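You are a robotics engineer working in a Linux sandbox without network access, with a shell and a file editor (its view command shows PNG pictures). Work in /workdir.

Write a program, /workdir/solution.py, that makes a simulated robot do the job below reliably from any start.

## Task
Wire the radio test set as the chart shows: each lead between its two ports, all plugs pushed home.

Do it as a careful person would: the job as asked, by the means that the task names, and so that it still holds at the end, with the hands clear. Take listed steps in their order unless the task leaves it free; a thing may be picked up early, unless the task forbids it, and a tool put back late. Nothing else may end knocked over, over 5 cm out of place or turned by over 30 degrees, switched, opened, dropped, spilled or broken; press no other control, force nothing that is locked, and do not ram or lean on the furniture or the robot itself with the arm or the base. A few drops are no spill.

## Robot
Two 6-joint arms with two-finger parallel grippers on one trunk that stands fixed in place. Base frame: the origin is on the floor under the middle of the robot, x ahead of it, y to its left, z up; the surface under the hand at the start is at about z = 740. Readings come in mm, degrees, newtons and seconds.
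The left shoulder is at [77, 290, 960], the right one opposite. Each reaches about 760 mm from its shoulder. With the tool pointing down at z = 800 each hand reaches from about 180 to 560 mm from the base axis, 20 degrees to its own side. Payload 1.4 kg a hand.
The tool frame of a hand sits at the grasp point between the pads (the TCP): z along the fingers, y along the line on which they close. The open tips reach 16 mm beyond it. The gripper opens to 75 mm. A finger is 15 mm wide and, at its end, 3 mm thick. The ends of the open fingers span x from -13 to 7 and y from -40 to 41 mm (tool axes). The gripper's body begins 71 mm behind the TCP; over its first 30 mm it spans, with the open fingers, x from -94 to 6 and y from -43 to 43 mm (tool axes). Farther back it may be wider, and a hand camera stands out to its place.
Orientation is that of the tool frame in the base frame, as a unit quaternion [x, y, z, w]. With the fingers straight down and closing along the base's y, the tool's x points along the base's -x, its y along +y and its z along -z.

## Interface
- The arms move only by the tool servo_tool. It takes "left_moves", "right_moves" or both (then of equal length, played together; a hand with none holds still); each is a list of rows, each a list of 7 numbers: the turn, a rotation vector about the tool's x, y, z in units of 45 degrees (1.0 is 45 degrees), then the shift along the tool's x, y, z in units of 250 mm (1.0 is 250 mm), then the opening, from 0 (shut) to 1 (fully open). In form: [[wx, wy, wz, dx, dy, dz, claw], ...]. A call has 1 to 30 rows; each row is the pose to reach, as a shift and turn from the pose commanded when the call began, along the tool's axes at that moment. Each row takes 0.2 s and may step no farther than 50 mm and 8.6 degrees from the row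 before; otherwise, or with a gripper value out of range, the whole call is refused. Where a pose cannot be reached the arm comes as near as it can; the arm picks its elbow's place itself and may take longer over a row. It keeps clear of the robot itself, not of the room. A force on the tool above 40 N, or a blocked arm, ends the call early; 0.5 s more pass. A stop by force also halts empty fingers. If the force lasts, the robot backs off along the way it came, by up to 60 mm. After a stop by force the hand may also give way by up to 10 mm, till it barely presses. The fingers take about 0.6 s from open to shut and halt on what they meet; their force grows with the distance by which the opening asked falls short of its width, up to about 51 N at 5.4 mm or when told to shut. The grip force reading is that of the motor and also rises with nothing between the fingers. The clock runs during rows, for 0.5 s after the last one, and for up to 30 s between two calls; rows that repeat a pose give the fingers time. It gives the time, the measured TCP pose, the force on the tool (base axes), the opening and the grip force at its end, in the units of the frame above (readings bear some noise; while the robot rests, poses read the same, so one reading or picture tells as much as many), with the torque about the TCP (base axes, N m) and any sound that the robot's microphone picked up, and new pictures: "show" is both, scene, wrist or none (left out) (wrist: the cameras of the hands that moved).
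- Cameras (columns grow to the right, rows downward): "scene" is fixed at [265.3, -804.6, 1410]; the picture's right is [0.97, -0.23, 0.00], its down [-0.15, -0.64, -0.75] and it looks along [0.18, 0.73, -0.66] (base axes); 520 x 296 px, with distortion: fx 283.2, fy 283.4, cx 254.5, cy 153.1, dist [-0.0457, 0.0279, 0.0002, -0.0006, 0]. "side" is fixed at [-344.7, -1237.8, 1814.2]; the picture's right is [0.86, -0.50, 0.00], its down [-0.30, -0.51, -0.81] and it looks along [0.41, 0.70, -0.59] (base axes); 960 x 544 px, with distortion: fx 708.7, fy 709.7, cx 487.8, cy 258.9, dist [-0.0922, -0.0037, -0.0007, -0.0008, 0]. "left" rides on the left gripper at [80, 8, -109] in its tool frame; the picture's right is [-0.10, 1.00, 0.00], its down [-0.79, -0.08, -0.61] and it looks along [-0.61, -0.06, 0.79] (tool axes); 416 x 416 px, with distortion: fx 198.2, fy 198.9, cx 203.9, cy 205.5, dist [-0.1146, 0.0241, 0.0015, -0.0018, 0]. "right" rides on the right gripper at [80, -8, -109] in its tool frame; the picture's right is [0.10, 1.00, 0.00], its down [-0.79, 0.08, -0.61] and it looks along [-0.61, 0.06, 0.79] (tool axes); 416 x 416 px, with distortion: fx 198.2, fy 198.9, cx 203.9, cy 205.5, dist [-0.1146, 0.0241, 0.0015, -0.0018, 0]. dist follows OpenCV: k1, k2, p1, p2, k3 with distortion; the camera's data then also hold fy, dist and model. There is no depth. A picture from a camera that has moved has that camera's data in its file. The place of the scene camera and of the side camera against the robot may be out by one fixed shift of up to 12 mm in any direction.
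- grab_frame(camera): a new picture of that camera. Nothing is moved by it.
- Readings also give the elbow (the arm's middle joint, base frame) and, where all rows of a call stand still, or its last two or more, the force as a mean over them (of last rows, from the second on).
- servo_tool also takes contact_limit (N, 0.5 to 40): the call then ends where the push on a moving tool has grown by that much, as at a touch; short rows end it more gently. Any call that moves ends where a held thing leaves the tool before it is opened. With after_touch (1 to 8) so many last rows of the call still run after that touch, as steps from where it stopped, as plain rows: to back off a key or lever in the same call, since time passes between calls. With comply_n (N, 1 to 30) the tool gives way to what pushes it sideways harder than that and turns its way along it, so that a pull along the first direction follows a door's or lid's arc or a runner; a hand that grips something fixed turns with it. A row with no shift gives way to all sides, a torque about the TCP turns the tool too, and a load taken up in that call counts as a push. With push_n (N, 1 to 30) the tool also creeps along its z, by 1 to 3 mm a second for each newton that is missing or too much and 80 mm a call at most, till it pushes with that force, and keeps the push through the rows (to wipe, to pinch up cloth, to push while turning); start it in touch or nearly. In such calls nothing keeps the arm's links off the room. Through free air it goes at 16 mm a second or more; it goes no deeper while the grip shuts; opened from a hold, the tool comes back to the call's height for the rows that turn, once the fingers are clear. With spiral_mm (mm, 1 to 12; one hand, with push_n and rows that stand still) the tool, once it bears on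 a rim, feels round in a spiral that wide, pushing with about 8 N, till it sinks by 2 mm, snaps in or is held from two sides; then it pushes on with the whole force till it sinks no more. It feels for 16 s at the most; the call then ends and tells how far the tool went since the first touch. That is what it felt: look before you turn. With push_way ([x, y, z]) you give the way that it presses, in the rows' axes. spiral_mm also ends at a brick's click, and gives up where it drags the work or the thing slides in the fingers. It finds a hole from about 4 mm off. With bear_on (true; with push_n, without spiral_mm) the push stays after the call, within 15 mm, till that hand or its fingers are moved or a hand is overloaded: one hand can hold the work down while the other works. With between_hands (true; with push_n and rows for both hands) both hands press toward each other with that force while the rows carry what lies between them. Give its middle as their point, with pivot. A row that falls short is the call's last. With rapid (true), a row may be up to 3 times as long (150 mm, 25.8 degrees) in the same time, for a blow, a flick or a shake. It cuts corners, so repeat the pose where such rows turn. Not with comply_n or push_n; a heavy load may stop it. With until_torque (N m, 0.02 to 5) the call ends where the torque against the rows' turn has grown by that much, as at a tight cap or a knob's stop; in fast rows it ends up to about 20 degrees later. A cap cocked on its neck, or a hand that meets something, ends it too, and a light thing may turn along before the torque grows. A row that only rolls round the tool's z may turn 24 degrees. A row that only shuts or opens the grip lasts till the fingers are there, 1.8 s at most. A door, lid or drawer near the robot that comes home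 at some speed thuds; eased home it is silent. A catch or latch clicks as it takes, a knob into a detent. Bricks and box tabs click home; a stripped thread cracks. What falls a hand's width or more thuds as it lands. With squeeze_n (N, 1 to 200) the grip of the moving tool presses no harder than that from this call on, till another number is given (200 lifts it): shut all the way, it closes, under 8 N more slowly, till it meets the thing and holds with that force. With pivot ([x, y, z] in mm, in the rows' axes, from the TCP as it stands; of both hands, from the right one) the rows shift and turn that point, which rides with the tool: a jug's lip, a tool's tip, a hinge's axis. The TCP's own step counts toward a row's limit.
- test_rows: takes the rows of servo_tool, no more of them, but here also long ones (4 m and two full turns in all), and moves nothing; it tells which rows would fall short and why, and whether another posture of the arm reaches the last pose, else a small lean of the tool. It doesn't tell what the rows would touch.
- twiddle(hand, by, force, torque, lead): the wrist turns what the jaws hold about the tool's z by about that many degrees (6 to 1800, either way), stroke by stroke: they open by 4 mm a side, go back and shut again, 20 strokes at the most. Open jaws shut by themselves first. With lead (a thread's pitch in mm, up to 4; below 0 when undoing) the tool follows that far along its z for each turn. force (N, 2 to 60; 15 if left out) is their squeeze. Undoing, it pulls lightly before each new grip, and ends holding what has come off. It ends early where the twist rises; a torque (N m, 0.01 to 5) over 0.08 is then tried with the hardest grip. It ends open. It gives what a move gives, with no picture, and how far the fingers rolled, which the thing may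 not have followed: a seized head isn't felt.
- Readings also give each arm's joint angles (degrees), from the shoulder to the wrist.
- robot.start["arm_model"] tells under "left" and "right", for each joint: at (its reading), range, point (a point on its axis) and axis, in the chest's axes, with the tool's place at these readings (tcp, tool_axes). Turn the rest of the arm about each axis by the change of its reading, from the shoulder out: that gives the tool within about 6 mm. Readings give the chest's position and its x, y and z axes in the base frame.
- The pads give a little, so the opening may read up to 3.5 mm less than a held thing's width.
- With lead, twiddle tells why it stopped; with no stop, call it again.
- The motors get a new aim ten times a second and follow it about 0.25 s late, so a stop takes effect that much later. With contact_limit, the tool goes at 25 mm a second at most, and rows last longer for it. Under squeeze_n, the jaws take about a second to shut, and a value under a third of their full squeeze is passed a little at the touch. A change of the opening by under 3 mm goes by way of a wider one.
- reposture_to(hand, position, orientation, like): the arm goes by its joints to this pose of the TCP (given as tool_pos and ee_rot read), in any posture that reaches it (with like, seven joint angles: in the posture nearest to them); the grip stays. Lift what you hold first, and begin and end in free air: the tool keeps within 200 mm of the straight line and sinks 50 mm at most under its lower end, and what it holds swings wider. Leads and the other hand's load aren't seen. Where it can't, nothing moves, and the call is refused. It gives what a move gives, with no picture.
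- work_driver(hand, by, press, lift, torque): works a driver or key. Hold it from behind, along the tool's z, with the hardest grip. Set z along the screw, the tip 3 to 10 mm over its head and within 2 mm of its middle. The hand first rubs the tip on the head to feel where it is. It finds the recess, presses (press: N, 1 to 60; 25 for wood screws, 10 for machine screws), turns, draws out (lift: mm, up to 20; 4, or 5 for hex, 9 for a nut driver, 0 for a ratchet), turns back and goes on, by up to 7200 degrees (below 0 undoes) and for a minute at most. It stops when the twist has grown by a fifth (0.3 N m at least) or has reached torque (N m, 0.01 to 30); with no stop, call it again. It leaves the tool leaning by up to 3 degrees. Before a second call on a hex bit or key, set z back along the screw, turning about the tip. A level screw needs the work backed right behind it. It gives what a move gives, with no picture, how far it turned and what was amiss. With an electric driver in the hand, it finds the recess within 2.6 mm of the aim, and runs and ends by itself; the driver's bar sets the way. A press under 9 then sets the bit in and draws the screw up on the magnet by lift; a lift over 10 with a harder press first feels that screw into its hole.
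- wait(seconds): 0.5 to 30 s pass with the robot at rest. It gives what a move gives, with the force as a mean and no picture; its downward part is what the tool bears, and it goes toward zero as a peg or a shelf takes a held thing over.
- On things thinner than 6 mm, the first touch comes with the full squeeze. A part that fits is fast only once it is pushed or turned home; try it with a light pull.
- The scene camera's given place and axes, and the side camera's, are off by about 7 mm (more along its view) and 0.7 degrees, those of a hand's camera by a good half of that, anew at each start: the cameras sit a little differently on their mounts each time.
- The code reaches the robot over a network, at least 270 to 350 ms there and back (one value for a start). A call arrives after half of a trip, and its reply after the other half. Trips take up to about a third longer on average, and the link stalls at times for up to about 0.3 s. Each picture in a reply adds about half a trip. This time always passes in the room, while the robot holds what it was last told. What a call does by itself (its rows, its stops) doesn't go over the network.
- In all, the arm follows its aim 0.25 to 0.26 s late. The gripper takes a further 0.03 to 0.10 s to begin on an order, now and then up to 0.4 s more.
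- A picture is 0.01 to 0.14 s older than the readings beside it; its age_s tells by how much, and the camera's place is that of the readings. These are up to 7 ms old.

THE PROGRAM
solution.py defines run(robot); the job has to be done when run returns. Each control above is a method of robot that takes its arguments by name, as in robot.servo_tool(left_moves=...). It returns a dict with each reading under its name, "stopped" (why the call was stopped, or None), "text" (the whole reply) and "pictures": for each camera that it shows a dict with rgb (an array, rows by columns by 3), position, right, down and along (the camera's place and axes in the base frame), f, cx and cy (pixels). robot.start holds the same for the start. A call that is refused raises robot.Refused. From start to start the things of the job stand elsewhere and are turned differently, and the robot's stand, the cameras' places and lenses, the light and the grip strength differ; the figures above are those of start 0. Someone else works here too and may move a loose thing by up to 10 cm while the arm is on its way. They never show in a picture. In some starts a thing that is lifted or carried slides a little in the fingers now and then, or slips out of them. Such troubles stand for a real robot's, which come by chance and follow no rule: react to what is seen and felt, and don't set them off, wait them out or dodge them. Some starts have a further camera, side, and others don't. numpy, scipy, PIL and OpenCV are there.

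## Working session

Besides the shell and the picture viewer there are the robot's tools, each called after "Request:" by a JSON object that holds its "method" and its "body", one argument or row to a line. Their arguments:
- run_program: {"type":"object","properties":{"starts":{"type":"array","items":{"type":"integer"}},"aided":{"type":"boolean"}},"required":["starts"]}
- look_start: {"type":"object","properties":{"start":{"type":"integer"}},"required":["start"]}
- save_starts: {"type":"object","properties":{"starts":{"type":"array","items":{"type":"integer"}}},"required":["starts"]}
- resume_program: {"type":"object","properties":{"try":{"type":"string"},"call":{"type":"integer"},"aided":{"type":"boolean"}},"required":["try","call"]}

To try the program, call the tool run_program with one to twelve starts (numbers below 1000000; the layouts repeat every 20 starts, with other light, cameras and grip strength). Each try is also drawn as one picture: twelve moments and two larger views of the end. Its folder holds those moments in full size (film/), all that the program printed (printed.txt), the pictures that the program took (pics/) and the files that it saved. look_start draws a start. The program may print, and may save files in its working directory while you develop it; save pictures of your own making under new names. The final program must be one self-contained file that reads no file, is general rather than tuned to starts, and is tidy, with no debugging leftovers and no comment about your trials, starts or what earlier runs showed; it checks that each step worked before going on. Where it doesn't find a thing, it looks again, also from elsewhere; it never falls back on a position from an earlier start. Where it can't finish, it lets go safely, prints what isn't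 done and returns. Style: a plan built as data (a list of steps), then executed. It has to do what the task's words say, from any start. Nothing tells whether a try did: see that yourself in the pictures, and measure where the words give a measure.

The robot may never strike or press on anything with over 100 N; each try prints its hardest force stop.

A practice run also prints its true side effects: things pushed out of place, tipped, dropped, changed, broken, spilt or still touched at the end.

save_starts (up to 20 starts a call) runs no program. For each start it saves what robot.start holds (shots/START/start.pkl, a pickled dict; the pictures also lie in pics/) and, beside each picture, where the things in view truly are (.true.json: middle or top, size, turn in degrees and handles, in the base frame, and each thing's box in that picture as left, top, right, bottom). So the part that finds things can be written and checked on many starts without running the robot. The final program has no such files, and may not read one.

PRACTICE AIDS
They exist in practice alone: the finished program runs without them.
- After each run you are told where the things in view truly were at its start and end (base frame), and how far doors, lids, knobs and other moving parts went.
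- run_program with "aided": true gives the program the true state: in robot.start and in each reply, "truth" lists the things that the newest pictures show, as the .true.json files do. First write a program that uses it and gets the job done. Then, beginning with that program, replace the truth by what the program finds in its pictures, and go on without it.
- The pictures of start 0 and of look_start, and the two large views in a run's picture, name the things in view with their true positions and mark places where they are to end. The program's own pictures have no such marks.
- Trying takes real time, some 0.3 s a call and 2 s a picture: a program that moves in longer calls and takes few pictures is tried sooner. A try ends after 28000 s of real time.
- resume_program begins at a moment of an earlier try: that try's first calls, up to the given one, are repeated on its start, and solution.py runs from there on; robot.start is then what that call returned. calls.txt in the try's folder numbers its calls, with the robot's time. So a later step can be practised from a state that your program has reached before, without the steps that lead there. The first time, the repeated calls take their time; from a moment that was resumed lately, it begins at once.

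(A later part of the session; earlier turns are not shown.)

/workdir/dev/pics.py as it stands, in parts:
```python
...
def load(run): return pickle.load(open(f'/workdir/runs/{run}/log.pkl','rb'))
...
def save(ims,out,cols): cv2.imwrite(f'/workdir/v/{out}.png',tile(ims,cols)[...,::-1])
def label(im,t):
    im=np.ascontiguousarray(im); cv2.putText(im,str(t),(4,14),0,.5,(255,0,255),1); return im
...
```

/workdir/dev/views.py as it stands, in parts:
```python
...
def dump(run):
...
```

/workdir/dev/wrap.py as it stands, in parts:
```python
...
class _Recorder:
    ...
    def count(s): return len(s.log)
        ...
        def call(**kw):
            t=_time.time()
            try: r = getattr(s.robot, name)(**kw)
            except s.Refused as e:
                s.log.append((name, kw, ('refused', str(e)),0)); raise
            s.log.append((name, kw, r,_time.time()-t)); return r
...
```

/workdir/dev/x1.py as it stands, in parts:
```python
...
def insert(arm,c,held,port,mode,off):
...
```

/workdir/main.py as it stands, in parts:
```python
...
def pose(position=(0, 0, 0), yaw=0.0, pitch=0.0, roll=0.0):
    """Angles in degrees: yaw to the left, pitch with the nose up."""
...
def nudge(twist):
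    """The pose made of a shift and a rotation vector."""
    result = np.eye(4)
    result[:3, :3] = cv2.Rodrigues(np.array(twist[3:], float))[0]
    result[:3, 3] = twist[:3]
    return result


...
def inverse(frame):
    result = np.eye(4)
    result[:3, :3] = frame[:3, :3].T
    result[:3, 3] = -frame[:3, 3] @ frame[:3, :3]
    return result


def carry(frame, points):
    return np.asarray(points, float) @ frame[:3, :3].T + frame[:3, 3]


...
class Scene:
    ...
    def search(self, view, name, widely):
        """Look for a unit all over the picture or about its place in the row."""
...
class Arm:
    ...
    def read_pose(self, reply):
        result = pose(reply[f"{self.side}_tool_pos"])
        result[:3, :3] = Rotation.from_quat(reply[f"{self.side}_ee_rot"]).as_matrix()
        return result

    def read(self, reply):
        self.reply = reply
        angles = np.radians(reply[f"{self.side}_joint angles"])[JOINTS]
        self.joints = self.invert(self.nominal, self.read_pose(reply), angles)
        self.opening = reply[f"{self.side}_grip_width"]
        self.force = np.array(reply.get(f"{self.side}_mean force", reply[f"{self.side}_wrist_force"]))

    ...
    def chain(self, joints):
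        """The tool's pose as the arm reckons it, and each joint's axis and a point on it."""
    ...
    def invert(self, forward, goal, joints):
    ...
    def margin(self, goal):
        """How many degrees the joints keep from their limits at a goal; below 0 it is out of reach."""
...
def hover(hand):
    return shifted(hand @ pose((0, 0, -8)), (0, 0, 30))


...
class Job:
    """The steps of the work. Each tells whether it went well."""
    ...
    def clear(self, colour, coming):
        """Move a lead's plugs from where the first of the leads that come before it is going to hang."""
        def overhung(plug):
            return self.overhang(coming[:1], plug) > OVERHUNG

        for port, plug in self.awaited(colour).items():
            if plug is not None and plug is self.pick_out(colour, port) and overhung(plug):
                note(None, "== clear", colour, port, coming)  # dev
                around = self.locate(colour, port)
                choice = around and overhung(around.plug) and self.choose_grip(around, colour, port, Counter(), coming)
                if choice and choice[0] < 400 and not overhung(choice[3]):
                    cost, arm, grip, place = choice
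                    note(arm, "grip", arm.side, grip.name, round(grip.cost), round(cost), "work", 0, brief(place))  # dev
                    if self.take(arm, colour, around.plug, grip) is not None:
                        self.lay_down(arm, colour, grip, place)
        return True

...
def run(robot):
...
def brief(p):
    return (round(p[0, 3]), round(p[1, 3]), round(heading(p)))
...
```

```bash
cd /workdir; cat > dev/odd.py <<'EOF'
"""odd.py RUNPREFIX [starts] : only the grasps that are not plain successes"""
import subprocess,sys,glob,re
runs=sorted(glob.glob(f'/workdir/runs/{sys.argv[1]}_start*'),key=lambda p:int(p.split('start')[-1]))
for r in runs:
    n=r.split('/')[-1]
    if len(sys.argv)>2 and n.split('start')[1] not in sys.argv[2:]: continue
    L=subprocess.run([sys.executable,'/workdir/dev/brief.py',n],capture_output=True,text=True).stdout.split('\n')
    steps=[]
    for l in L:
        if l.startswith('=='): steps.append([l])
        elif l and steps: steps[-1].append(l)
    print('#',n,'grasps',sum(len(s)-1 for s in steps),'clears',sum(s[0].startswith('== clear') and len(s)>1 for s in steps))
    for s in steps:
        h=s[0]
        if 'inspect' in h:
            v=re.findall(r'(\w{3})(-?[\d.]+)/(\S+)',h); bad=[x for x in v if float(x[1])<.45 or abs(float(x[2]))>1.6]
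            if bad or len(v)!=12 or len(s)>1 or '{' in h: print('inspect',len(v),bad,re.findall('{.*?}| SNAP| x',h),s[1:])
            continue
        if len(s)==1 and '{' not in h: continue
        if len(s)==2 and '{' not in s[1] and 'STOP' not in s[1] and (re.search(r's1\d\.\d$',s[1]) and 'clear' in h or 'SNAP' in s[1] and ' x' not in s[1] and s[1].count(' p[')==1): continue
        print(h[3:]); print('\n'.join(re.sub(r' d\[[^]]*\]( s)',r'\1',x) for x in s[1:]))
EOF
python dev/odd.py 018 8 9 10 11 12 14 15
```

```text
# 018_start8 grasps 18 clears 3
white chamber AUX
  78 230s L[.88,.87] [(382,-218,23),(350,-139,22)] r body 7 18 0 0 c80 w94->(400,-218,23) h0.89 s14.4
  86 249s L[.87,.87] [(350,-139,22),(401,-215,23)] r work 0 c10 h0.87 s14.4 i0.35/-1.6 p[2.,-0.1,-1.,] SNAP
clear red analyser TX yellow blue
  113 320s L[.82,.69] [(414,18,-6),(405,-68,-6)] r body 7 33 0 0 c101 w0->(414,72,-6) h0.74 d[1.3,0.3,6.,]
yellow switch LAN
  120 337s L[.64,.57] [(355,120,-3),(350,34,-3)] r body 0 18 0 3.5 c127 w216->(368,70,-3) h0.56 s14.6
  130 365s L[.58,.55] [(355,120,-3),(371,72,5)] l work 0 c4 h0.46 s14.6 i0.19/0.3 p[0.7,-0.6,-2.4] SNAP
red analyser TX
  213 589s L[.77,.4,('again',.41)] [(414,16,-2)] r cable 2 18 0 0 c467 w577->(414,-20,-2) h0.0 s1.4
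  222 553s L[.83] [(415,-14,-2)] l work 0 c23 h0.51 s14.4 i0.47/-0.9 p[3.7,0.5,-0.7] SNAP
# 018_start9 grasps 20 clears 3
black switch DC
  57 176s L[.85,.83] [(457,-357,34),(459,-289,32)] r work 0 c0 h0.88 s14.5 i0.48/-0.1 p[0.,-3.,-6.9] i0.43/-0.2 p[2.7,0.5,-1.8] SNAP
white chamber AUX
  90 256s L[.84,.69] [(466,-60,-10),(447,-205,-31)] r cable 0 33 0 0 c133 w265->(429,-133,-31) h0.59 s1.7
  98 277s L[.88,.85] [(429,-134,-18),(466,-61,-9)] r work 0 c0 h0.88 s14.5 i0.37/-0.9 p[2.1,0.2,-0.5] SNAP
white switch D
  113 319s)] L[.64,.58] L[('again',.71)] [(408,-221,53)] r cable 4 33 0 0 c183 w445->(462,-221,-26) h0.0 s0.0
  122 344s('again',-.0)] L[('again',.7)] [(408,-221,54)] r cable 4 48 0 0 c316 w431->(462,-221,-27) h0.45 s1.7
  131 369s L[.87] [(466,-199,22)] r work 0 c9 h0.88 s14.5 i0.23/4.8 p[1.4,0.4,-1.,] SNAP
blue switch B
  208 436s L[.93,.88] [(467,115,15),(437,277,39)] r work 0 c0 h0.89 d[1.9,2.2,3.2]
  218 593s L[.93,.88] [(467,115,14),(437,277,38)] r work 35 c10 h0.87 s14.5 i0.53/-0.5 p[2.2,-1.,-1.4] SNAP
blue analyser RX
  236 648s L[.61,('again',.0)] L[.64] [(439,209,95)] l cable 3 33 0 0 c190 w615->(457,119,95) h0.3 s0.9
  248 678s L[.9,.8] [(472,114,67)] l work 0 c0 h0.84 s14.5 i0.61/-1.1 p[3.6,0.7,-0.8] SNAP
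# 018_start10 grasps 15 clears 2
yellow analyser LAN
  33 109s L[.75,.68] [(473,204,13)] l work 0 c0 h0.68 s14.3 i0.43/-0.4 p[1.9,2.6,-3.6] x i0.44/-0.1 p[0.4,-2.2,-4.4] x i0.4/-0.0 p[0.4,3.2,-7.3] i0.41/-0.1 p[4.,-0.2,-1.3] SNAP
blue switch B
  181 442s L[.87] [(448,149,32)] r work 0 c0 h0.81 s14.5 i0.31/-1.6 p[-0.3,26.9,4.4] x x i0.34/-1.9 p[-0.2,1.4,-2.7] x i0.34/-1.7 p[0.7,3.6,-4.1] x x i0.35/-0.9 p[3.1,-0.2,-3.8] SNAP
orange chamber MAIN
  237 636s L[.52,('again',.0)] L[.6] [(389,-392,-78)] r work 35 c98 h0.5 s14.5 i0.55/-0.4 p[-2.4,-12.3,-9.1] i0.53/-0.6 p[0.2,-8.2,-5.7] i0.57/-0.3 p[0.8,-6.,-7.9] i0.56/-0.1 p[0.2,-7.6,-7.5] i0.55/-0.1 p[0.3,-7.3,-8.8] i0.57/-0.0 p[0.3,-9.4,-5.3]
  284 752s L[.65] [(394,-358,-78)] r work 0 c102 h0.42 s12.7 i0.54/1.2 p[1.7,0.4,-1.1] SNAP
inspect 13 [('red', '0.32', '2.3'), ('red', '0.47', '-5.9')] [] []
# 018_start11 grasps 19 clears 2
blue switch B
  47 150s L[.92,.91] [(474,243,2),(470,329,3)] l work 0 c0 h0.82 s14.4 i0.55/0.4 p[-0.3,-4.2,-0.7] x i0.58/0.3 p[1.1,-0.9,6.3] x x i0.6/0.1 p[0.7,0.8,4.2] x x i0.57/-0.0 p[1.,-1.,6.1] x x i0.57/-0.0 p[1.7,3.2,-1.,] SNAP
yellow analyser LAN
  102 299s L[.68,.67] [(436,55,29),(444,-110,-6)] l work 0 c0 h0.65 s14.4 i0.41/-0.2 p[3.,2.6,-1.3] x i0.44/0.4 p[0.8,-3.3,-6.7] i0.42/0.2 p[0.3,6.2,-8.2] i0.44/0.1 p[0.4,-5.1,-6.5] i0.42/0.0 p[0.7,5.1,-9.8] i0.44/0.1 p[0.6,-2.9,-6.4]
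  143 399s L[.69,.52] [(430,60,11),(441,-4,7)] l work 35 c10 h0.53 s14.4 i0.42/-1.0 p[5.8,0.7,0.9] x SNAP
yellow switch LAN
  159 441s L[.53] [(427,-5,-71)] l cable 0 33 0 0 c187 w639->(427,49,-71) h0.35 s2.0
  167 463s L[.67] [(429,51,-69)] l body 0 4 0 0 c104 w675->(447,33,35) h0.37 s14.4
  178 491s L[.67] [(452,44,-28)] l work 0 c99 h0.41 s14.4 i0.33/-1.3 p[2.,3.6,-4.6] i0.34/-1.5 p[3.,0.6,1.,] x SNAP
red analyser TX
  201 546s3,.64,('again',.0)] L[.71,.69] [(416,-134,-24),(439,78,30)] l cable 0 18 0 0 c116 w560->(457,24,30) h0.69 s2.3
  211 569s L[.87,.7] [(461,23,19),(416,-134,-25)] l work 0 c0 h0.64 s14.4 i0.58/-0.6 p[3.,0.5,-0.7] SNAP
red switch A
  226 603s L[.48,('again',.0)] L[.57] [(444,-30,-66)] l cable 0 33 0 0 c129 w457->(462,24,0) h0.59 s2.3
  236 639s L[.87] [(450,7,-43)] l work 0 c0 h0.52 s14.4 i0.55/-1.8 p[1.9,0.6,0.7] SNAP
black switch DC
  292 785s L[.81,.7] [(441,-260,6),(466,-293,18)] r work 0 c1 h0.84 d[-3.9,0.9,-1.1] {STOP f[-8. -2. 10.] stopped in row 1 (right hand): the force on the tool passed its limit} s14.4 STOP i0.29/-2.7 p[3.3,0.1,0.3] SNAP
black chamber DC
  307 819s L[.74] [(468,-293,18)] r work 0 c2 h0.73 s14.4 i0.52/-0.5 p[1.9,-3.7,-2.2] x x i0.49/-0.1 p[2.9,0.9,-0.9] SNAP
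# 018_start12 grasps 33 clears 3
black chamber DC
  24 87s L[.91,.88] [(359,-227,18),(341,-140,12)] r body 0 18 0 0 c74 w0->(377,-245,18) h0.9 s14.5
  32 105s L[.88,.73] [(378,-245,11),(342,-139,12)] r work 0 c0 h0.89 s14.5 i0.43/0.2 p[-0.4,0.3,-0.4] SNAP
white switch D
  84 235s L[.85] [(419,-91,54)] r body 7 18 0 3.5 c107 w825->(419,-145,54) h0.86 s14.5
  94 258s L[.88] [(422,-145,42)] r body 7 18 0 0 c173 w852->(422,-109,42) h0.88 s14.5
  102 277s L[.88] [(423,-109,49)] r body 7 33 0 0 c162 w483->(423,-163,49) h0.84 s14.5
  112 301s L[.88] [(431,-163,33)] r body 0 18 0 0 c226 w590->(413,-109,33) h0.88 s14.5
  122 323s L[.87] [(407,-115,50)] r body 7 4 0 0 c179 w566->(407,-169,50) h0.88 s14.5
  132 346s L[.87] [(408,-169,37)] r body 0 4 0 0 c258 w610->(408,-115,37) h0.87 d[0.,1.3,5.5]
  140 364s L[.85] [(409,-169,35)] r body 0 4 0 3.5 c281 w694->(409,-115,35) h0.89 s12.8
FAILED
red analyser TX
  150 385s L[.8,.68] [(349,38,54),(383,-123,67)] r body -7 48 0 0 c104 w60->(367,2,54) h0.63 s14.5
  158 406s L[.81,.77] [(368,1,55),(383,-124,61)] r body 0 18 0 0 c99 w0->(368,1,-27) h0.77 s14.5
  166 58s L[.85,.77] [(369,2,26),(383,-124,64)] l work 0 c0 h0.45 s14.5 i0.45/-1.1 p[4.,-0.3,0.1] SNAP
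red switch A
  183 471s L[.79,('again',.0)] [(412,-89,-43)] l cable 2 33 0 0 c149 w184->(412,1,-43) h0.32 s1.8
  194 507s L[.74] [(421,4,-43)] l work 0 c0 h0.38 s14.5 i0.34/0.0 p[3.6,-0.,2.,] SNAP
blue analyser RX
  236 614s L[.63,('again',.0)] L[.85] [(337,219,82)] l body 0 18 0 0 c77 w22->(337,219,0) h0.8 s14.5
  248 647s L[.49,.43,.43,.43] L[.37,.35] [(391,32,56)] l cable 0 18 0 0 c143 w49->(391,-22,56) h0.14
  250 656s L[.8] [(376,11,31)] l work 35 c24 h0.74 s14.5 i0.42/2.5 p[3.5,-0.1,-1.,] x SNAP
yellow switch LAN
  268 700s L[.69,.66] [(405,76,17),(410,125,11)] l work 0 c0 h0.55 s14.5 i0.29/-0.4 p[0.7,-2.7,-1.8] x i0.28/-0.3 p[0.5,-2.6,-1.8] x i0.29/-0.4 p[0.1,4.1,-0.9] x i0.29/-0.5 p[1.4,-3.2,-1.5] x i0.27/-0.2 p[4.,2.8,-1.,] SNAP
orange chamber MAIN
  319 829s L[.75,.63] [(318,-460,-46),(398,-281,0)] r work 0 c0 {STOP , approached as far as the arm can: row 8 (row 8: the arm would meet the robot's body; short by 2.0 mm and 4.0 degrees) f[2. -2. -2.]}
  322 836s L[.75,.59] [(320,-459,-46),(399,-280,0)] r work 0 c40 {STOP , approached as far as the arm can: row 11 (row 11: the arm would meet the robot's body; short by 5.0 mm and 1.0 degrees f[0. -0. -1.] stopped in} {STOP f[0. -1. 0.] stopped in row 1 (right hand): the arm was blocked (arm near the robot}
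  325 842s L[.73] [(317,-459,-46),(399,-280,0)] r body 0 18 0 0 c73 w0->(335,-459,-46) {ANCHOR refused f[0. -1. 0.] stopped in row 1 (right hand): the arm was blocked (arm near the robot} h0.79 s14.5
  337 865s L[.75,.61] [(332,-459,-46),(397,-281,0)] r work 0 c80 h0.58 s14.5 i0.52/-2.0 p[1.8,0.8,-1.1] SNAP
inspect 12 [('whi', '0.79', '1.7'), ('whi', '0.06', '4.')] [] ['FAILED']
inspect 12 [('whi', '0.81', '1.8')] [] []
# 018_start14 grasps 20 clears 2
blue analyser RX
  124 342s L[.68,('again',.0)] L[.88] [(362,269,71)] l body 7 4 0 0 c266 w309->(326,251,0) h0.81 s14.3
  135 367s L[.86] [(339,243,55)] l cable 1 18 0 0 c189 w138->(411,279,-27) h0.0 s2.4
  144 391s L[.45,('again',.31)] [(404,273,-2)] l cable 3 4 0 0 c291 w418->(314,237,-2) h0.0 s1.8
  152 414s L[.89] [(311,250,35)] l body 0 18 0 0 c155 w0->(311,232,35) h0.89 s14.3
  162 436s L[.88] [(313,231,36)] l body -7 18 0 0 c218 w0->(349,267,-18) h0.9 s14.3
  172 460s L[.86] [(348,268,29)] l work 0 c7 h0.77 s14.3 i0.48/-1.3 p[2.5,0.7,-0.1] SNAP
yellow switch LAN
  183 490s L[.73,.71] [(418,136,9),(404,182,2)] l work 0 c0 h0.53 s14.3 i0.35/0.6 p[1.3,-1.6,-3.1] x i0.33/0.4 p[4.,0.8,0.2] SNAP
yellow analyser LAN
  199 533s L[.71] [(404,182,0)] l work 0 c27 h0.54 s14.7 i0.46/0.1 p[1.5,-2.8,-3.5] x i0.47/0.2 p[6.2,1.1,0.1] SNAP
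orange chamber MAIN
  231 624sain',.0)] L[.39,('again',.43)] [(400,-340,-68)] r cable 1 33 0 0 c126 w316->(418,-286,-68) h0.58 s2.1
  243 653s L[.64,.56] [(419,-284,-65)] r work 0 c0 h0.63 s14.3 i0.59/-1.9 p[3.6,-1.1,-1.,] SNAP
# 018_start15 grasps 23 clears 2
yellow analyser LAN
  59 174s L[.67,.6] [(492,143,-23),(457,63,-23)] l work 0 c0 h0.6 s14.6 i0.39/0.4 p[1.1,3.,-4.8] i0.4/0.3 p[3.4,-1.4,-1.2] SNAP
blue switch B
  115 326s8,.73,('again',.0)] L[.85,.57] [(427,206,-12),(404,108,-25)] l cable 1 18 0 0 c140 w288->(368,180,-25) h0.0 s2.2
  124 348s L[.88] [(371,183,-18)] l body 0 18 0 0 c96 w0->(371,201,-18) h0.86 s14.5
  132 368s L[.87,.43] [(370,196,-14)] l body 0 4 0 0 c126 w0->(352,214,-14) h0.86 s14.6
  141 390s L[.88,.88] L[.89,.87] [(426,208,-28),(351,210,-11)] l body 0 33 0 0 c205 w4->(390,298,0) h0.84 s14.5
  149 415s L[.89,.85] [(350,211,-15),(389,298,-8)] l body 7 18 0 0 c188 w0->(350,247,-15) h0.87 s14.5
  157 435s L[.88,.88] [(389,298,-8),(352,244,-8)] l body -7 18 0 0 c243 w0->(334,298,-8) h0.88 s14.5
  166 457s L[.88,.87] L[.89,.86] [(336,296,0),(382,301,-22)] l body 7 4 0 0 c596 w0->(372,206,0) h0.87 s14.5
FAILED
black chamber DC
  227 623s L[.75,.6,.36] [(456,-511,-63)] r work 0 c57 h0.78 s14.5 i0.5/-1.1 p[7.,1.3,2.1] x SNAP
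inspect 12 [('blu', '0.01', '0.5')] [] ['FAILED']
```

```bash
cd /workdir; cat dev/pics.py; for s in 10 11 12 13 15; do echo $s $(grep ' seat ' runs/018_start$s/notes.txt | awk '{print $1}' | uniq | tail -5); done
```

```text
"""pics.py RUN out call... : montage of the pictures of these calls (ranges a-b allowed)"""
import sys,pickle,numpy as np,cv2
def load(run): return pickle.load(open(f'/workdir/runs/{run}/log.pkl','rb'))
def tile(ims,cols):
    h=max(i.shape[0] for i in ims); w=max(i.shape[1] for i in ims)
    ims=[np.pad(i,((0,h-i.shape[0]),(0,w-i.shape[1]),(0,0))) for i in ims]
    while len(ims)%cols: ims.append(ims[0]*0)
    return np.vstack([np.hstack(ims[k:k+cols]) for k in range(0,len(ims),cols)])
def save(ims,out,cols): cv2.imwrite(f'/workdir/v/{out}.png',tile(ims,cols)[...,::-1])
def label(im,t):
    im=np.ascontiguousarray(im); cv2.putText(im,str(t),(4,14),0,.5,(255,0,255),1); return im
if __name__=='__main__':
    run,out=sys.argv[1:3]; _,log=load(run); calls=[]; crop=None; sc=1; cols=4
    for a in sys.argv[3:]:
        if a.startswith('crop='): crop=list(map(int,a[5:].split(',')))
        elif a.startswith('s='): sc=float(a[2:])
        elif a.startswith('c='): cols=int(a[2:])
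        elif '-' in a: x,y=map(int,a.split('-')); calls+=range(x,y+1)
        else: calls.append(int(a))
    ims=[]
    for k in calls:
        r=log[k-1][2]
        for n,p in (r.get('pictures',{}) if isinstance(r,dict) else {}).items():
            im=p['rgb'][::-1,::-1]
            if crop: im=im[crop[1]:crop[3],crop[0]:crop[2]]
            ims.append(label(cv2.resize(im,None,fx=sc,fy=sc,interpolation=cv2.INTER_CUBIC),k))
    save(ims,out,min(cols,len(ims)))
10 299 300 301 303 304
11 328 329 330 332
12 368 383 384 385 387
13 588 590 591 593 594
15 246 262 263 264 266
```

```bash
cd /workdir; cat > dev/multi.py <<'EOF'
"""multi.py PREFIX out start:call[,call..] ... [crop= s= c=]"""
import sys; sys.path.insert(0,'/workdir/dev')
from pics import *
pre,out=sys.argv[1:3]; crop=None; sc=1; cols=4; ims=[]
for a in sys.argv[3:]:
    if a.startswith('crop='): crop=list(map(int,a[5:].split(',')))
    elif a.startswith('s='): sc=float(a[2:])
    elif a.startswith('c='): cols=int(a[2:])
for a in sys.argv[3:]:
    if ':' not in a: continue
    s,ks=a.split(':'); _,log=load(f'{pre}_start{s}')
    for k in map(int,ks.split(',')):
        for n,p in log[k-1][2].get('pictures',{}).items():
            im=p['rgb'][::-1,::-1]
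            if crop: im=im[crop[1]:crop[3],crop[0]:crop[2]]
            ims.append(label(cv2.resize(im,None,fx=sc,fy=sc,interpolation=cv2.INTER_CUBIC),f'{s}:{k}'))
save(ims,out,min(cols,len(ims)))
EOF
python dev/multi.py 018 a 10:301,303,304 11:328,329 12:383,384 13:588,590 15:262,263,264 crop=30,70,386,350 s=1.1
```

```text
(no output)
```

View /workdir/v/a.png

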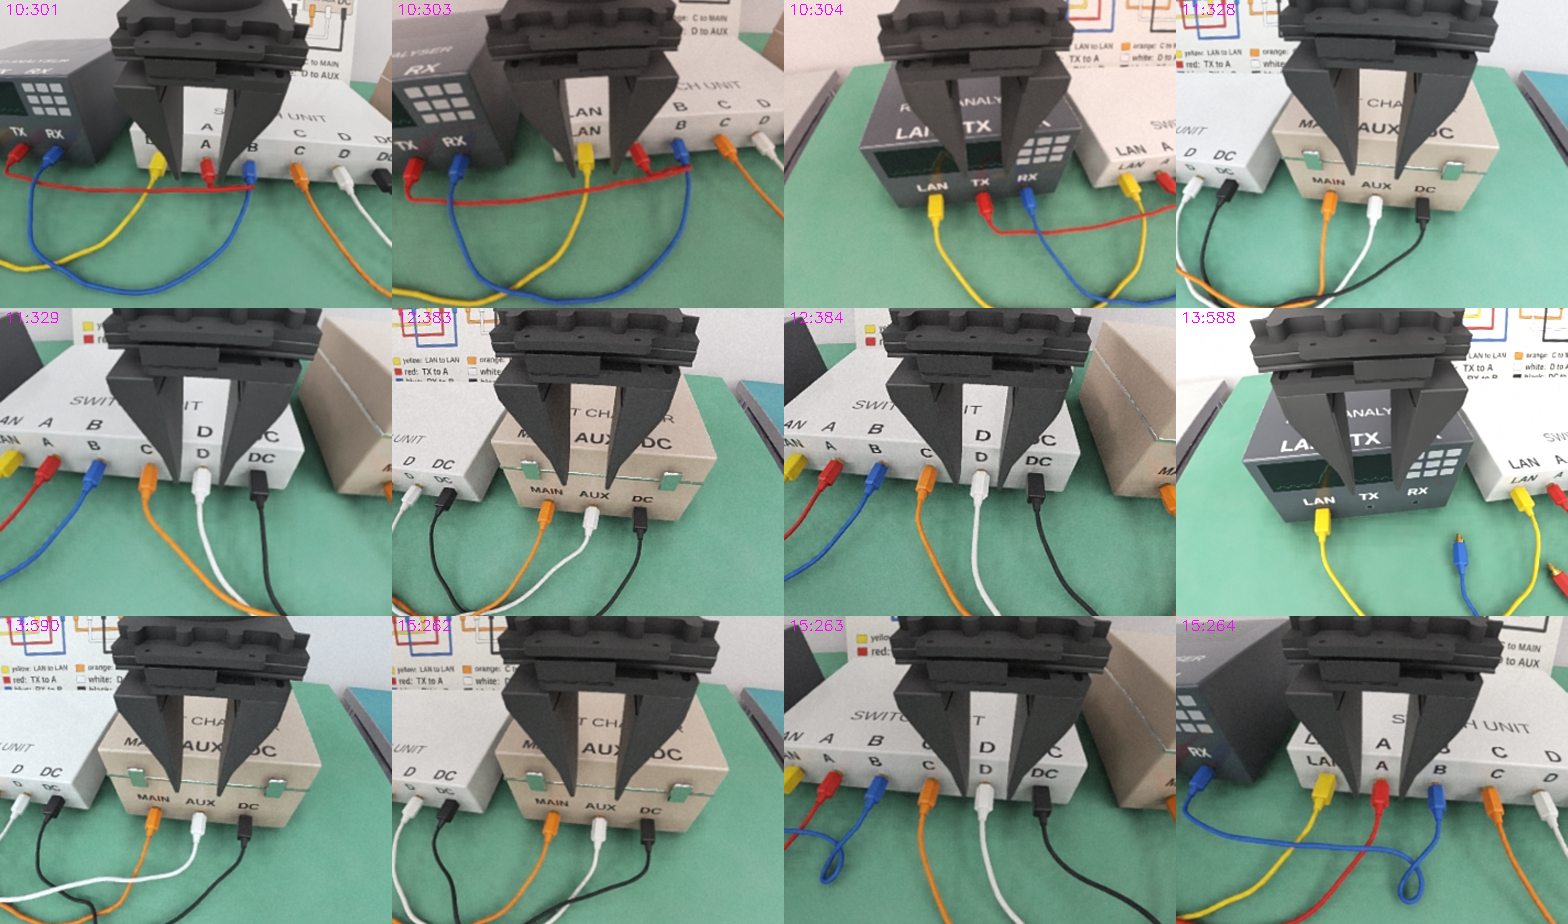

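```bash
cd /workdir; cat > dev/hist.py <<'EOF'
"""hist.py RUN colour y : history of the true pose of a seated plug"""
import sys,pickle,numpy as np
for a in sys.argv[1:]:
    run,c,y=a.split(':'); s,log=pickle.load(open(f'/workdir/runs/{run}/log.pkl','rb')); last=None; out=[]
    for k,(n,kw,r,t) in enumerate(log,1):
        if not isinstance(r,dict): continue
        if r.get('heard') and last: out.append(f"{k}:{str(r['heard'])[:14]}")
        for x in r.get('truth',[]):
            if x['name'].startswith(c+' plug') and abs(x['centre'][1]-float(y))<8 and x['centre'][2]>762:
                v=(*map(round,x['centre']),round(x['yaw']+90),x.get('tilt'))
                if v!=last: out.append(f'{k}{v}'.replace(' ','')); last=v
    print(a,' '.join(o for o in out if 'snap' not in o or len(out)<12))
EOF
python dev/hist.py 018_start11:orange:-108 018_start12:white:-399 018_start10:red:-3 018_start9:yellow:244; grep -A40 '^102 ' runs/018_start11/notes.txt | grep -E 'standoff|ready|probe|push' | cut -c1-130 | head -22
```

```text
018_start11:orange:-108 264(495,-104,773,0,99) 265(506,-108,773,0,99) 266(506,-108,770,0,99) 267(506,-107,771,0,99) 268(510,-106,768,1,97) 269(515,-106,770,0,89) 270(515,-106,770,0,90) 312(513,-108,770,8,90) 313(513,-108,770,7,90) 320(513,-108,770,6,90)
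018_start12:white:-399 75(444,-401,774,-1,99) 76(453,-403,769,-1,100) 77(455,-396,770,1,100) 78(455,-399,771,1,100) 79(455,-401,772,1,101) 80(458,-400,768,0,97) 81(465,-400,770,0,90) 177(465,-400,770,-1,90) 191(463,-399,770,-5,91) 344(463,-399,770,-4,91)
018_start10:red:-3 86(502,-1,770,-1,99) 87(507,-2,768,-1,97) 88(508,-2,768,-1,97) 89(509,-2,768,-1,97) 90(509,-2,767,-1,98) 91(511,-2,767,-1,98) 92(515,-2,770,-1,91) 93(515,-2,770,0,91) 94(515,-3,771,2,88) 175(515,-3,771,1,88) 189(514,-5,770,12,89) 190(514,-6,769,14,92) 191(514,-6,769,14,93) 192(514,-6,769,14,94) 194(514,-6,768,15,96) 195(514,-5,768,12,97) 196(514,-5,768,11,99) 197(513,-4,769,7,94) 198(513,-5,769,9,93) 199(513,-5,769,12,92) 200(513,-6,770,12,92) 203(513,-5,769,11,92) 207(513,-5,769,12,92) 208(513,-6,769,12,92) 209(513,-5,770,12,92) 210(513,-5,769,11,92) 213(513,-5,769,12,92) 214(513,-6,770,12,92) 215(513,-6,770,13,91) 217(513,-6,770,13,92) 219(513,-5,770,12,92) 220(513,-5,770,11,91)
018_start9:yellow:244 164(490,244,773,0,95) 165(500,243,772,0,95) 166(501,245,772,0,95) 167(506,245,767,0,93) 168(518,245,770,0,91) 175(517,245,770,0,91) 228(516,243,770,6,90) 229(516,244,770,5,90)
109 316s l standoff 3 [-14.9 -0.9 2.8] f[-2. -1. 2.] [('yel', 487, 294, 772, 1, 95)]
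111 320s l ready [-4.3 -0.2 2.3] f[-2. -1. 2.] [('yel', 498, 295, 771, 0, 96)]
112 323s l probe [3. 2.6 -1.3] f[-4. -0. 2.] [('yel', 505, 297, 768, 1, 94)]
113 328s l push [-10.8 0.1 -5.4 0.2 2.2 0.2] f[-6. -0. 3.] [('yel', 505, 297, 763, 1, 90)]
114 330s l standoff 3 [-13.1 3.8 5.9] f[2. 0. -2.] [('yel', 491, 299, 775, 1, 96)]
117 336s l ready [-6.3 -1.7 5.8] f[-1. 0. -2.] [('yel', 498, 293, 775, 1, 93)]
118 339s l probe [0.8 -3.3 -6.7] f[-5. 0. 2.] [('yel', 505, 292, 764, 0, 93)]
119 341s l standoff 2 [-15.9 -2.5 2.4] f[2. -1. -2.] [('yel', 488, 292, 772, 0, 95)]
123 348s l ready [-5.9 3.1 5. ] f[-1. -1. -2.] [('yel', 499, 297, 775, 0, 93)]
124 352s l probe [0.3 6.2 -8.2] f[-5. -0. 2.] [('yel', 505, 300, 762, 1, 93)]
125 354s l standoff 3 [-14.2 3.6 4. ] f[2. 1. -2.] [('yel', 490, 298, 773, 1, 96)]
127 358s l ready [-5.2 -2.7 5.5] f[-0. 1. -2.] [('yel', 499, 292, 775, 1, 94)]
128 362s l probe [0.4 -5.1 -6.5] f[-5. -0. 2.] [('yel', 505, 290, 764, 0, 93)]
129 364s l standoff 3 [-15.7 -1.8 2.7] f[2. -1. -2.] [('yel', 488, 293, 772, 0, 95)]
133 371s l ready [-4.5 1.5 4.5] f[-0. -1. -2.] [('yel', 500, 296, 775, 0, 91)]
134 374s l probe [0.7 5.1 -9.8] f[-5. -1. 3.] [('yel', 505, 299, 761, 0, 93)]
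135 377s l standoff 3 [-15.5 2.4 2.3] f[2. 1. -2.] [('yel', 489, 297, 771, 1, 95)]
137 381s l ready [-5.6 -0.7 6.7] f[0. 0. -3.] [('yel', 499, 294, 776, 1, 94)]
138 384s l probe [0.6 -2.9 -6.4] f[-4. -0. 2.] [('yel', 505, 292, 764, 0, 93)]
151 418s l standoff 3 [-16.5 0.2 1.2] f[-2. -1. 2.] [('yel', 485, 294, 770, 0, 93)]
153 422s l ready [-2.4 -0.3 3.6] f[-2. -0. 2.] [('yel', 499, 294, 772, 0, 94)]
154 425s l probe [5.8 0.7 0.9] f[-4. -1. 2.] [('yel', 507, 295, 769, 0, 92)]
```

```bash
cd /workdir; cat > dev/probes.py <<'EOF'
"""probes.py PREFIX... : joints and commands about every probe -> /tmp/probes.pkl"""
import sys,glob,pickle,re,numpy as np
sys.path.insert(0,'/workdir'); import main as m
out=[]
for run in sorted(sum((glob.glob(f'/workdir/runs/{p}_start*') for p in sys.argv[1:]),[])):
    s,log=pickle.load(open(run+'/log.pkl','rb'))
    class R: start=s
    arms=m.Job(R).arms; cmd={k:a.home_tool for k,a in arms.items()}; hist={}
    for k,(n,kw,r,t) in enumerate(log,1):
        if not isinstance(r,dict): continue
        if n=='reposture_to':
            cmd[kw['hand']]=m.pose(kw['position']); cmd[kw['hand']][:3,:3]=m.Rotation.from_quat(kw['orientation']).as_matrix()
        for side in arms:
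            if side+'_moves' in kw:
                row=np.array(kw[side+'_moves'][-1]); cmd[side]=cmd[side]@m.nudge(np.r_[row[3:6]*250,row[:3]*np.radians(45)])
                if r['stopped'] or 'out of reach' in r['text']: cmd[side]=arms[side].read_pose(r)
        hist[k]=(dict(cmd),r)
    L=open(run+'/notes.txt').read().split('\n'); step=None
    vec=lambda l:np.array(re.search(r'\[(.*?)\]',l)[1].split(),float)
    for i,l in enumerate(L):
        w=l.split()
        if l.startswith('== connect'): step=l[11:]
        if len(w)>3 and w[3]=='probe':
            k=int(w[0]); side={'l':'left','r':'right'}[w[2]]; a=arms[side]; d=dict(run=run.split('/')[-1],k=k,side=side,step=step,ready=vec(L[i-1]),probe=vec(l),snap=any('snap' in x for x in L[i+1:i+3] if ' push ' in x),first='hand' in L[i-3] and 'shut' in L[i-4])
            for tag,kk in(('0',k-1),('1',k)):
                a.read(hist[kk][1]); d['j'+tag]=a.joints; d['c'+tag]=a.invert(a.nominal,hist[kk][0][side],a.joints)
            tool,axes,points=a.chain(d['j0']); tip=m.carry(tool@m.inverse(m.WORK),(26,0,0))
            d['J']=np.cross(axes,tip-points).T
            out.append(d)
pickle.dump(out,open('/tmp/probes.pkl','wb')); print(len(out))
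EOF
python dev/probes.py 018; python - <<'EOF'
import pickle,numpy as np
np.set_printoptions(precision=2,suppress=True,linewidth=200)
D=pickle.load(open('/tmp/probes.pkl','rb'))
for d in D:
    if d['run'].endswith('11') and 100<d['k']<160 or d['run'].endswith('12') and 268<d['k']<310 or d['run'].endswith('10') and 237<d['k']<260:
        print(d['k'],'sw%4.0f'%np.degrees(d['j0'][0]),'y',d['ready'][1],d['probe'][1],'trail0',np.degrees(d['c0']-d['j0']),'dc',np.degrees(d['c1']-d['c0']),'dj',np.degrees(d['j1']-d['j0']),'trail1',np.degrees(d['c1']-d['j1']))
X=np.array([[ (d['J']@(d['c1']-d['j0']))[1], np.sin(2*d['j0'][0]), np.sin(d['j0'][0])] for d in D]); y=np.array([d['probe'][1]-d['ready'][1] for d in D]); miss=np.array([not d['snap'] for d in D]); ok=(abs(y)<9)
for nm,sel in(('miss',miss&ok),('hit',~miss&ok)):
    for cols in([0],[1],[0,1],[0,2]):
        c=np.linalg.lstsq(X[sel][:,cols],y[sel],rcond=None)[0]; print(nm,sel.sum(),cols,c,y[sel].std().round(2),(y[sel]-X[sel][:,cols]@c).std().round(2))
print('first',np.mean([d['snap'] for d in D if d['first']]),sum(d['first'] for d in D))
EOF
```

```text
127
249 sw -11 y -11.9 -12.3 trail0 [ 0.81  0.67 -0.43 -1.79 -2.09 -0.17] dc [ 0.36  1.69 -3.53  3.12  1.05  1.06] dj [ 0.13  1.69 -2.52  2.32  0.33  0.05] trail1 [ 1.04  0.67 -1.44 -0.99 -1.38  0.83]
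255 sw -10 y -6.1 -8.2 trail0 [ 1.46 -1.13 -0.84 -1.35 -3.47  1.03] dc [ 0.67  4.27 -3.    0.15  1.77  0.4 ] dj [ 0.35  2.23 -2.06  0.93  1.26  0.18] trail1 [ 1.77  0.9  -1.78 -2.12 -2.97  1.25]
112 sw   1 y -0.2 2.6 trail0 [-0.29  0.51 -0.81 -0.59 -0.1  -0.48] dc [ 0.19  1.39 -3.9   3.73  1.19  0.63] dj [ 0.04  0.94 -3.35  4.19  0.97  0.11] trail1 [-0.14  0.96 -1.36 -1.05  0.11  0.05]
118 sw   2 y -1.7 -3.3 trail0 [ 0.52 -1.37 -0.79  1.01  0.36  0.61] dc [-0.92  5.84 -2.22 -3.76 -1.55 -1.64] dj [-0.28  3.64 -1.81 -1.57 -0.47 -0.43] trail1 [-0.12  0.83 -1.21 -1.18 -0.72 -0.61]
124 sw   0 y 3.1 6.2 trail0 [-0.41 -1.29 -0.65  0.71 -0.1  -0.75] dc [ 0.56  5.86 -1.85 -4.45  1.43  1.11] dj [ 0.15  3.88 -1.12 -3.03  0.88  0.1 ] trail1 [-0.    0.69 -1.37 -0.71  0.45  0.26]
128 sw   2 y -2.7 -5.1 trail0 [ 0.46 -1.45 -0.78  1.16  0.37  0.7 ] dc [-1.    5.66 -2.38 -2.87 -1.64 -1.36] dj [-0.39  3.3  -1.54 -1.41 -0.97 -0.29] trail1 [-0.15  0.91 -1.62 -0.29 -0.3  -0.37]
134 sw   1 y 1.5 5.1 trail0 [-0.35 -1.17 -0.69  1.11 -0.09 -0.68] dc [ 0.49  6.44  0.26 -8.51  1.22 -0.05] dj [ 0.16  4.38  0.57 -6.71  0.92 -0.32] trail1 [-0.01  0.89 -1.   -0.7   0.21 -0.41]
138 sw   2 y -0.7 -2.9 trail0 [ 0.3  -1.23 -0.87  0.75  0.16  0.52] dc [-1.1   5.52 -3.56 -0.78 -1.75 -1.6 ] dj [-0.51  3.24 -2.74  1.03 -1.16 -0.53] trail1 [-0.29  1.05 -1.68 -1.07 -0.43 -0.56]
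154 sw   1 y -0.3 0.7 trail0 [-0.3   0.48 -0.76 -0.53 -0.43 -0.63] dc [-0.08  1.28 -3.8   4.2  -0.02  0.17] dj [-0.26  0.9  -3.49  4.28 -0.24  0.04] trail1 [-0.13  0.86 -1.07 -0.61 -0.21 -0.5 ]
277 sw  42 y -0.2 -2.7 trail0 [-0.26  1.05 -1.09 -1.19 -0.41 -0.93] dc [-1.22  1.62 -2.99  2.12 -0.29 -0.99] dj [-0.48  1.3  -2.16  1.64 -1.04 -1.22] trail1 [-1.    1.36 -1.91 -0.71  0.35 -0.7 ]
284 sw  41 y 2.7 -2.6 trail0 [-0.39 -1.24 -0.19 -1.16 -0.61 -0.56] dc [-1.14  4.26 -6.67  5.19  0.2  -0.17] dj [-0.32  2.01 -4.75  5.57 -0.97  0.04] trail1 [-1.22  1.01 -2.1  -1.54  0.56 -0.78]
288 sw  41 y 5.8 4.1 trail0 [-0.27 -1.63  0.6  -1.14 -0.47 -0.79] dc [-1.8   3.96 -4.77  1.62 -1.34 -1.36] dj [-1.    1.27 -2.2   1.8  -2.12 -1.55] trail1 [-1.07  1.07 -1.97 -1.33  0.32 -0.6 ]
295 sw  41 y 0.7 -3.2 trail0 [-0.39 -1.11 -0.34 -0.51 -0.44  0.82] dc [-0.07  5.14 -7.37  5.11  3.02 -0.89] dj [ 0.61  2.76 -5.61  6.29  1.96  0.61] trail1 [-1.07  1.27 -2.1  -1.69  0.62 -0.69]
302 sw  40 y 4.3 2.8 trail0 [-0.31 -1.46  0.34 -0.68 -0.63 -0.8 ] dc [-0.22  4.82 -5.72  2.58  2.07 -0.3 ] dj [ 0.31  2.15 -3.94  3.41  1.25 -0.32] trail1 [-0.84  1.21 -1.44 -1.51  0.2  -0.78]
miss 33 [0] [-0.03] 2.71 2.7
miss 33 [1] [-1.18] 2.71 2.73
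miss 33 [0, 1] [-0.09 -1.91] 2.71 2.68
miss 33 [0, 2] [-0.1  -3.28] 2.71 2.61
hit 94 [0] [0.13] 0.94 0.85
hit 94 [1] [-0.04] 0.94 0.94
hit 94 [0, 1] [0.14 0.1 ] 0.94 0.85
hit 94 [0, 2] [0.14 0.1 ] 0.94 0.85
first 0.8645833333333334 96
```

```bash
cd /workdir; python - <<'EOF'
import pickle,numpy as np, main as m
np.set_printoptions(precision=1,suppress=True,linewidth=200)
D=pickle.load(open('/tmp/probes.pkl','rb'))
for d in sorted(D,key=lambda d:d['j0'][0]):
    C=d['J']@np.diag(1/m.STIFFNESS)@d['J'].T
    s=d['probe']-d['ready']
    if not d['snap']: print(d['run'][-2:],d['k'],d['step'][:3],'sw%4.0f'%np.degrees(d['j0'][0]),'C',C[:,0],'ratio %.2f'%(C[1,0]/C[2,0]),'ready',d['ready'],'probe',d['probe'],'obs %.2f'%(s[1]/min(s[2],-1)),'first' if d['first'] else '')
H=[d for d in D if d['snap']]
for c in ('yel','bla','red','blu','ora','whi'):
    h=[d for d in H if d['step'].startswith(c)]
    print(c,len(h),'ready',np.mean([d['ready'] for d in h],0),np.std([d['ready'] for d in h],0),'probe',np.mean([d['probe'] for d in h],0),np.std([d['probe'] for d in h],0))
EOF
```

```text
11 317 bla sw -26 C [ 5.  -0.6  5.8] ratio -0.10 ready [-3.5  0.5  2.2] probe [ 1.9 -3.7 -2.2] obs 0.95 first
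13 318 yel sw -21 C [5.  0.7 5.6] ratio 0.12 ready [-3.2 -0.1  2.1] probe [ 3.   0.6 -0.9] obs -0.23 first
10 249 ora sw -11 C [ 4.9 -0.3  6. ] ratio -0.04 ready [ -7.9 -11.9  -0.8] probe [ -2.4 -12.3  -9.1] obs 0.05 first
10 255 ora sw -10 C [ 4.8 -0.3  6. ] ratio -0.06 ready [-4.6 -6.1  4.1] probe [ 0.2 -8.2 -5.7] obs 0.21 
10 279 ora sw -10 C [ 4.8 -0.3  6. ] ratio -0.06 ready [-5.3 -5.8  5.8] probe [ 0.3 -9.4 -5.3] obs 0.32 
10 267 ora sw -10 C [ 4.9 -0.3  6. ] ratio -0.05 ready [-4.5 -6.1  2.8] probe [ 0.2 -7.6 -7.5] obs 0.15 
10 273 ora sw -10 C [ 5.  -0.3  6.1] ratio -0.06 ready [-4.9 -5.2  1.8] probe [ 0.3 -7.3 -8.8] obs 0.20 
14 207 yel sw -10 C [6.1 0.5 6.2] ratio 0.09 ready [-4.1 -0.3  3.2] probe [ 1.5 -2.8 -3.5] obs 0.37 first
10 261 ora sw -10 C [ 4.9 -0.3  6. ] ratio -0.05 ready [-4.7 -3.8  4.4] probe [ 0.8 -6.  -7.9] obs 0.18 
10 55 yel sw  -1 C [6.4 0.2 6.5] ratio 0.03 ready [-4.2  3.1  6.8] probe [ 0.4  3.2 -7.3] obs -0.01 
10 43 yel sw  -1 C [6.1 0.2 6.5] ratio 0.03 ready [-2.3  0.5  3.1] probe [ 1.9  2.6 -3.6] obs -0.31 first
10 48 yel sw  -0 C [6.2 0.2 6.5] ratio 0.02 ready [-3.6 -0.7  7. ] probe [ 0.4 -2.2 -4.4] obs 0.13 
11 124 yel sw   0 C [ 6.2 -0.   6.5] ratio -0.01 ready [-5.9  3.1  5. ] probe [ 0.3  6.2 -8.2] obs -0.23 
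11 134 yel sw   1 C [ 6.4 -0.1  6.5] ratio -0.01 ready [-4.5  1.5  4.5] probe [ 0.7  5.1 -9.8] obs -0.25 
11 112 yel sw   1 C [ 5.8 -0.1  6.4] ratio -0.01 ready [-4.3 -0.2  2.3] probe [ 3.   2.6 -1.3] obs -0.78 first
11 118 yel sw   2 C [ 6.1 -0.1  6.5] ratio -0.02 ready [-6.3 -1.7  5.8] probe [ 0.8 -3.3 -6.7] obs 0.13 
11 138 yel sw   2 C [ 5.9 -0.2  6.4] ratio -0.03 ready [-5.6 -0.7  6.7] probe [ 0.6 -2.9 -6.4] obs 0.17 
11 128 yel sw   2 C [ 6.  -0.2  6.5] ratio -0.02 ready [-5.2 -2.7  5.5] probe [ 0.4 -5.1 -6.5] obs 0.20 
t9 65 bla sw   9 C [4.9 0.4 6. ] ratio 0.07 ready [-3.1  0.4  4.8] probe [ 0.  -3.  -6.9] obs 0.29 first
15 67 yel sw  17 C [ 6.1 -0.6  6.3] ratio -0.10 ready [-3.5 -0.5  3.4] probe [ 1.1  3.  -4.8] obs -0.43 first
14 190 yel sw  36 C [ 5.1 -0.9  5.1] ratio -0.17 ready [-3.4  0.2  3.5] probe [ 1.3 -1.6 -3.1] obs 0.27 first
10 209 blu sw  37 C [ 4.3 -0.3  5.1] ratio -0.06 ready [-4.2  2.8  5.6] probe [ 0.7  3.6 -4.1] obs -0.08 
10 202 blu sw  37 C [ 4.1 -0.3  5. ] ratio -0.05 ready [-2.7  0.8  7.3] probe [-0.2  1.4 -2.7] obs -0.06 
11 189 yel sw  39 C [ 4.8 -0.2  5. ] ratio -0.05 ready [-3.9 -0.1  3.5] probe [ 2.   3.6 -4.6] obs -0.46 first
10 194 blu sw  40 C [ 4.1 -0.5  4.9] ratio -0.11 ready [-8.5 24.5  6.8] probe [-0.3 26.9  4.4] obs -1.00 first
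12 295 yel sw  41 C [ 5.3 -0.8  5. ] ratio -0.16 ready [-5.   0.7  5.7] probe [ 1.4 -3.2 -1.5] obs 0.54 
12 284 yel sw  41 C [ 5.  -0.8  4.8] ratio -0.17 ready [-5.3  2.7  5.4] probe [ 0.5 -2.6 -1.8] obs 0.74 
12 288 yel sw  41 C [ 5.1 -0.9  4.7] ratio -0.19 ready [-5.4  5.8  4.8] probe [ 0.1  4.1 -0.9] obs 0.30 
12 277 yel sw  42 C [ 5.1 -0.9  4.8] ratio -0.18 ready [-4.  -0.2  2.8] probe [ 0.7 -2.7 -1.8] obs 0.54 first
11 70 blu sw  50 C [4.1 0.8 4.1] ratio 0.20 ready [-3.   6.6  6.2] probe [0.7 0.8 4.2] obs 2.90 
11 78 blu sw  50 C [4.2 0.9 4.1] ratio 0.21 ready [-4.4  3.5  3.6] probe [ 1.  -1.   6.1] obs 4.50 
11 63 blu sw  50 C [4.1 0.9 4.1] ratio 0.22 ready [-2.8  3.2  6.9] probe [ 1.1 -0.9  6.3] obs 4.10 
11 57 blu sw  51 C [4.3 0.8 4.1] ratio 0.19 ready [-5.2 -0.2  2.5] probe [-0.3 -4.2 -0.7] obs 1.25 first
yel 16 ready [-3.4 -0.   4.5] [0.9 1.6 1.3] probe [ 3.7  0.3 -0.8] [1.2 1.  1.2]
bla 16 ready [-3.5  0.2  3.7] [0.8 0.6 1.3] probe [ 3.6  0.1 -0.4] [1.4 1.  0.9]
red 15 ready [-3.3 -0.1  3.5] [1.1 0.4 1.2] probe [ 2.2  0.3 -0.6] [1.7 0.5 1.1]
blu 15 ready [-3.3  0.3  4. ] [0.7 1.3 1.1] probe [ 2.2  0.4 -0.9] [1. 1. 1.]
ora 16 ready [-3.2  0.1  3.3] [0.5 0.5 0.5] probe [ 2.3 -0.  -0.7] [1.3 0.5 0.6]
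whi 16 ready [-2.8 -0.   3.7] [0.7 0.7 0.9] probe [ 1.8 -0.  -0.9] [0.7 0.6 0.8]
```

```bash
cd /workdir; python dev/multi.py 018 a 12:84,94,102,112,122,140 14:124,135,144,152 13:87,95,104 9:113,122 crop=88,110,328,330 s=1.3 c=5; python - <<'EOF'
import pickle, numpy as np, main as m
s,log=pickle.load(open('runs/018_start15/log.pkl','rb'))
class R: start=s
job=m.Job(R); arm=job.arms['left']
for fx in (475,525):
  for y in (0,-50,-100,-150,-200,-260):
    out=[]
    for x,t in ((8,0),(-30,9)):
        g=m.pose((fx-16.7,y,771))@m.pose((x,0,0),0,t)@m.WORK
        out.append(round(arm.margin(g)))
    j=arm.invert(arm.true,g,np.array([.8,.4,2,0,1.57,.5]))
    print(fx,y,out,np.degrees(j).round())
for x,y,h in ((370,-183,18),(370,-183,0),(420,-183,18),(420,-240,18),(370,-120,18),(370,-120,-30),(370,-50,-60)):
    g=m.pose((x,y,747),h)@m.WORK; print(x,y,h,round(arm.margin(g)),round(arm.margin(m.hover(g))),np.degrees(arm.invert(arm.true,g,np.array([.8,.4,2,0,1.57,.5]))).round())
EOF
```

```text
475 0 [53, 46] [ 52.  39. 119. -21. 131.  35.]
475 -50 [48, 42] [ 56.  44. 107. -12. 133.  40.]
475 -100 [45, 39] [ 59.  51.  92.  -1. 135.  43.]
475 -150 [35, 36] [ 62.  59.  74.  11. 137.  47.]
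475 -200 [-100, 27] [ 65.  72.  47.  27. 138.  50.]
475 -260 [-100, -100] [ 67.  76.  40.  33. 140.  53.]
525 0 [57, 51] [ 46.  43. 111. -21. 127.  30.]
525 -50 [53, 47] [ 51.  49.  98. -11. 130.  34.]
525 -100 [43, 44] [ 54.  56.  83.  -1. 132.  38.]
525 -150 [13, 41] [ 57.  65.  64.  12. 134.  41.]
525 -200 [-100, 7] [ 60.  83.  27.  33. 136.  44.]
525 -260 [-100, -100] [ 63.  79.  34.  32. 137.  47.]
370 -183 18 -100 -100 [ 68. 101. -12.  87. 137.  84.]
370 -183 0 31 30 [ 67.  66.  60.  31. 132.  59.]
420 -183 18 -100 -100 [ 64. 101. -13.  82. 136.  77.]
420 -240 18 -100 -100 [ 66.  75.  40.  56. 137.  80.]
370 -120 18 32 32 [ 66.  64.  62.  46. 137.  81.]
370 -120 -30 39 38 [ 59.  45. 107. -17. 111.  21.]
370 -50 -60 49 48 [ 45.  38. 126. -31.  78.  -9.]
```

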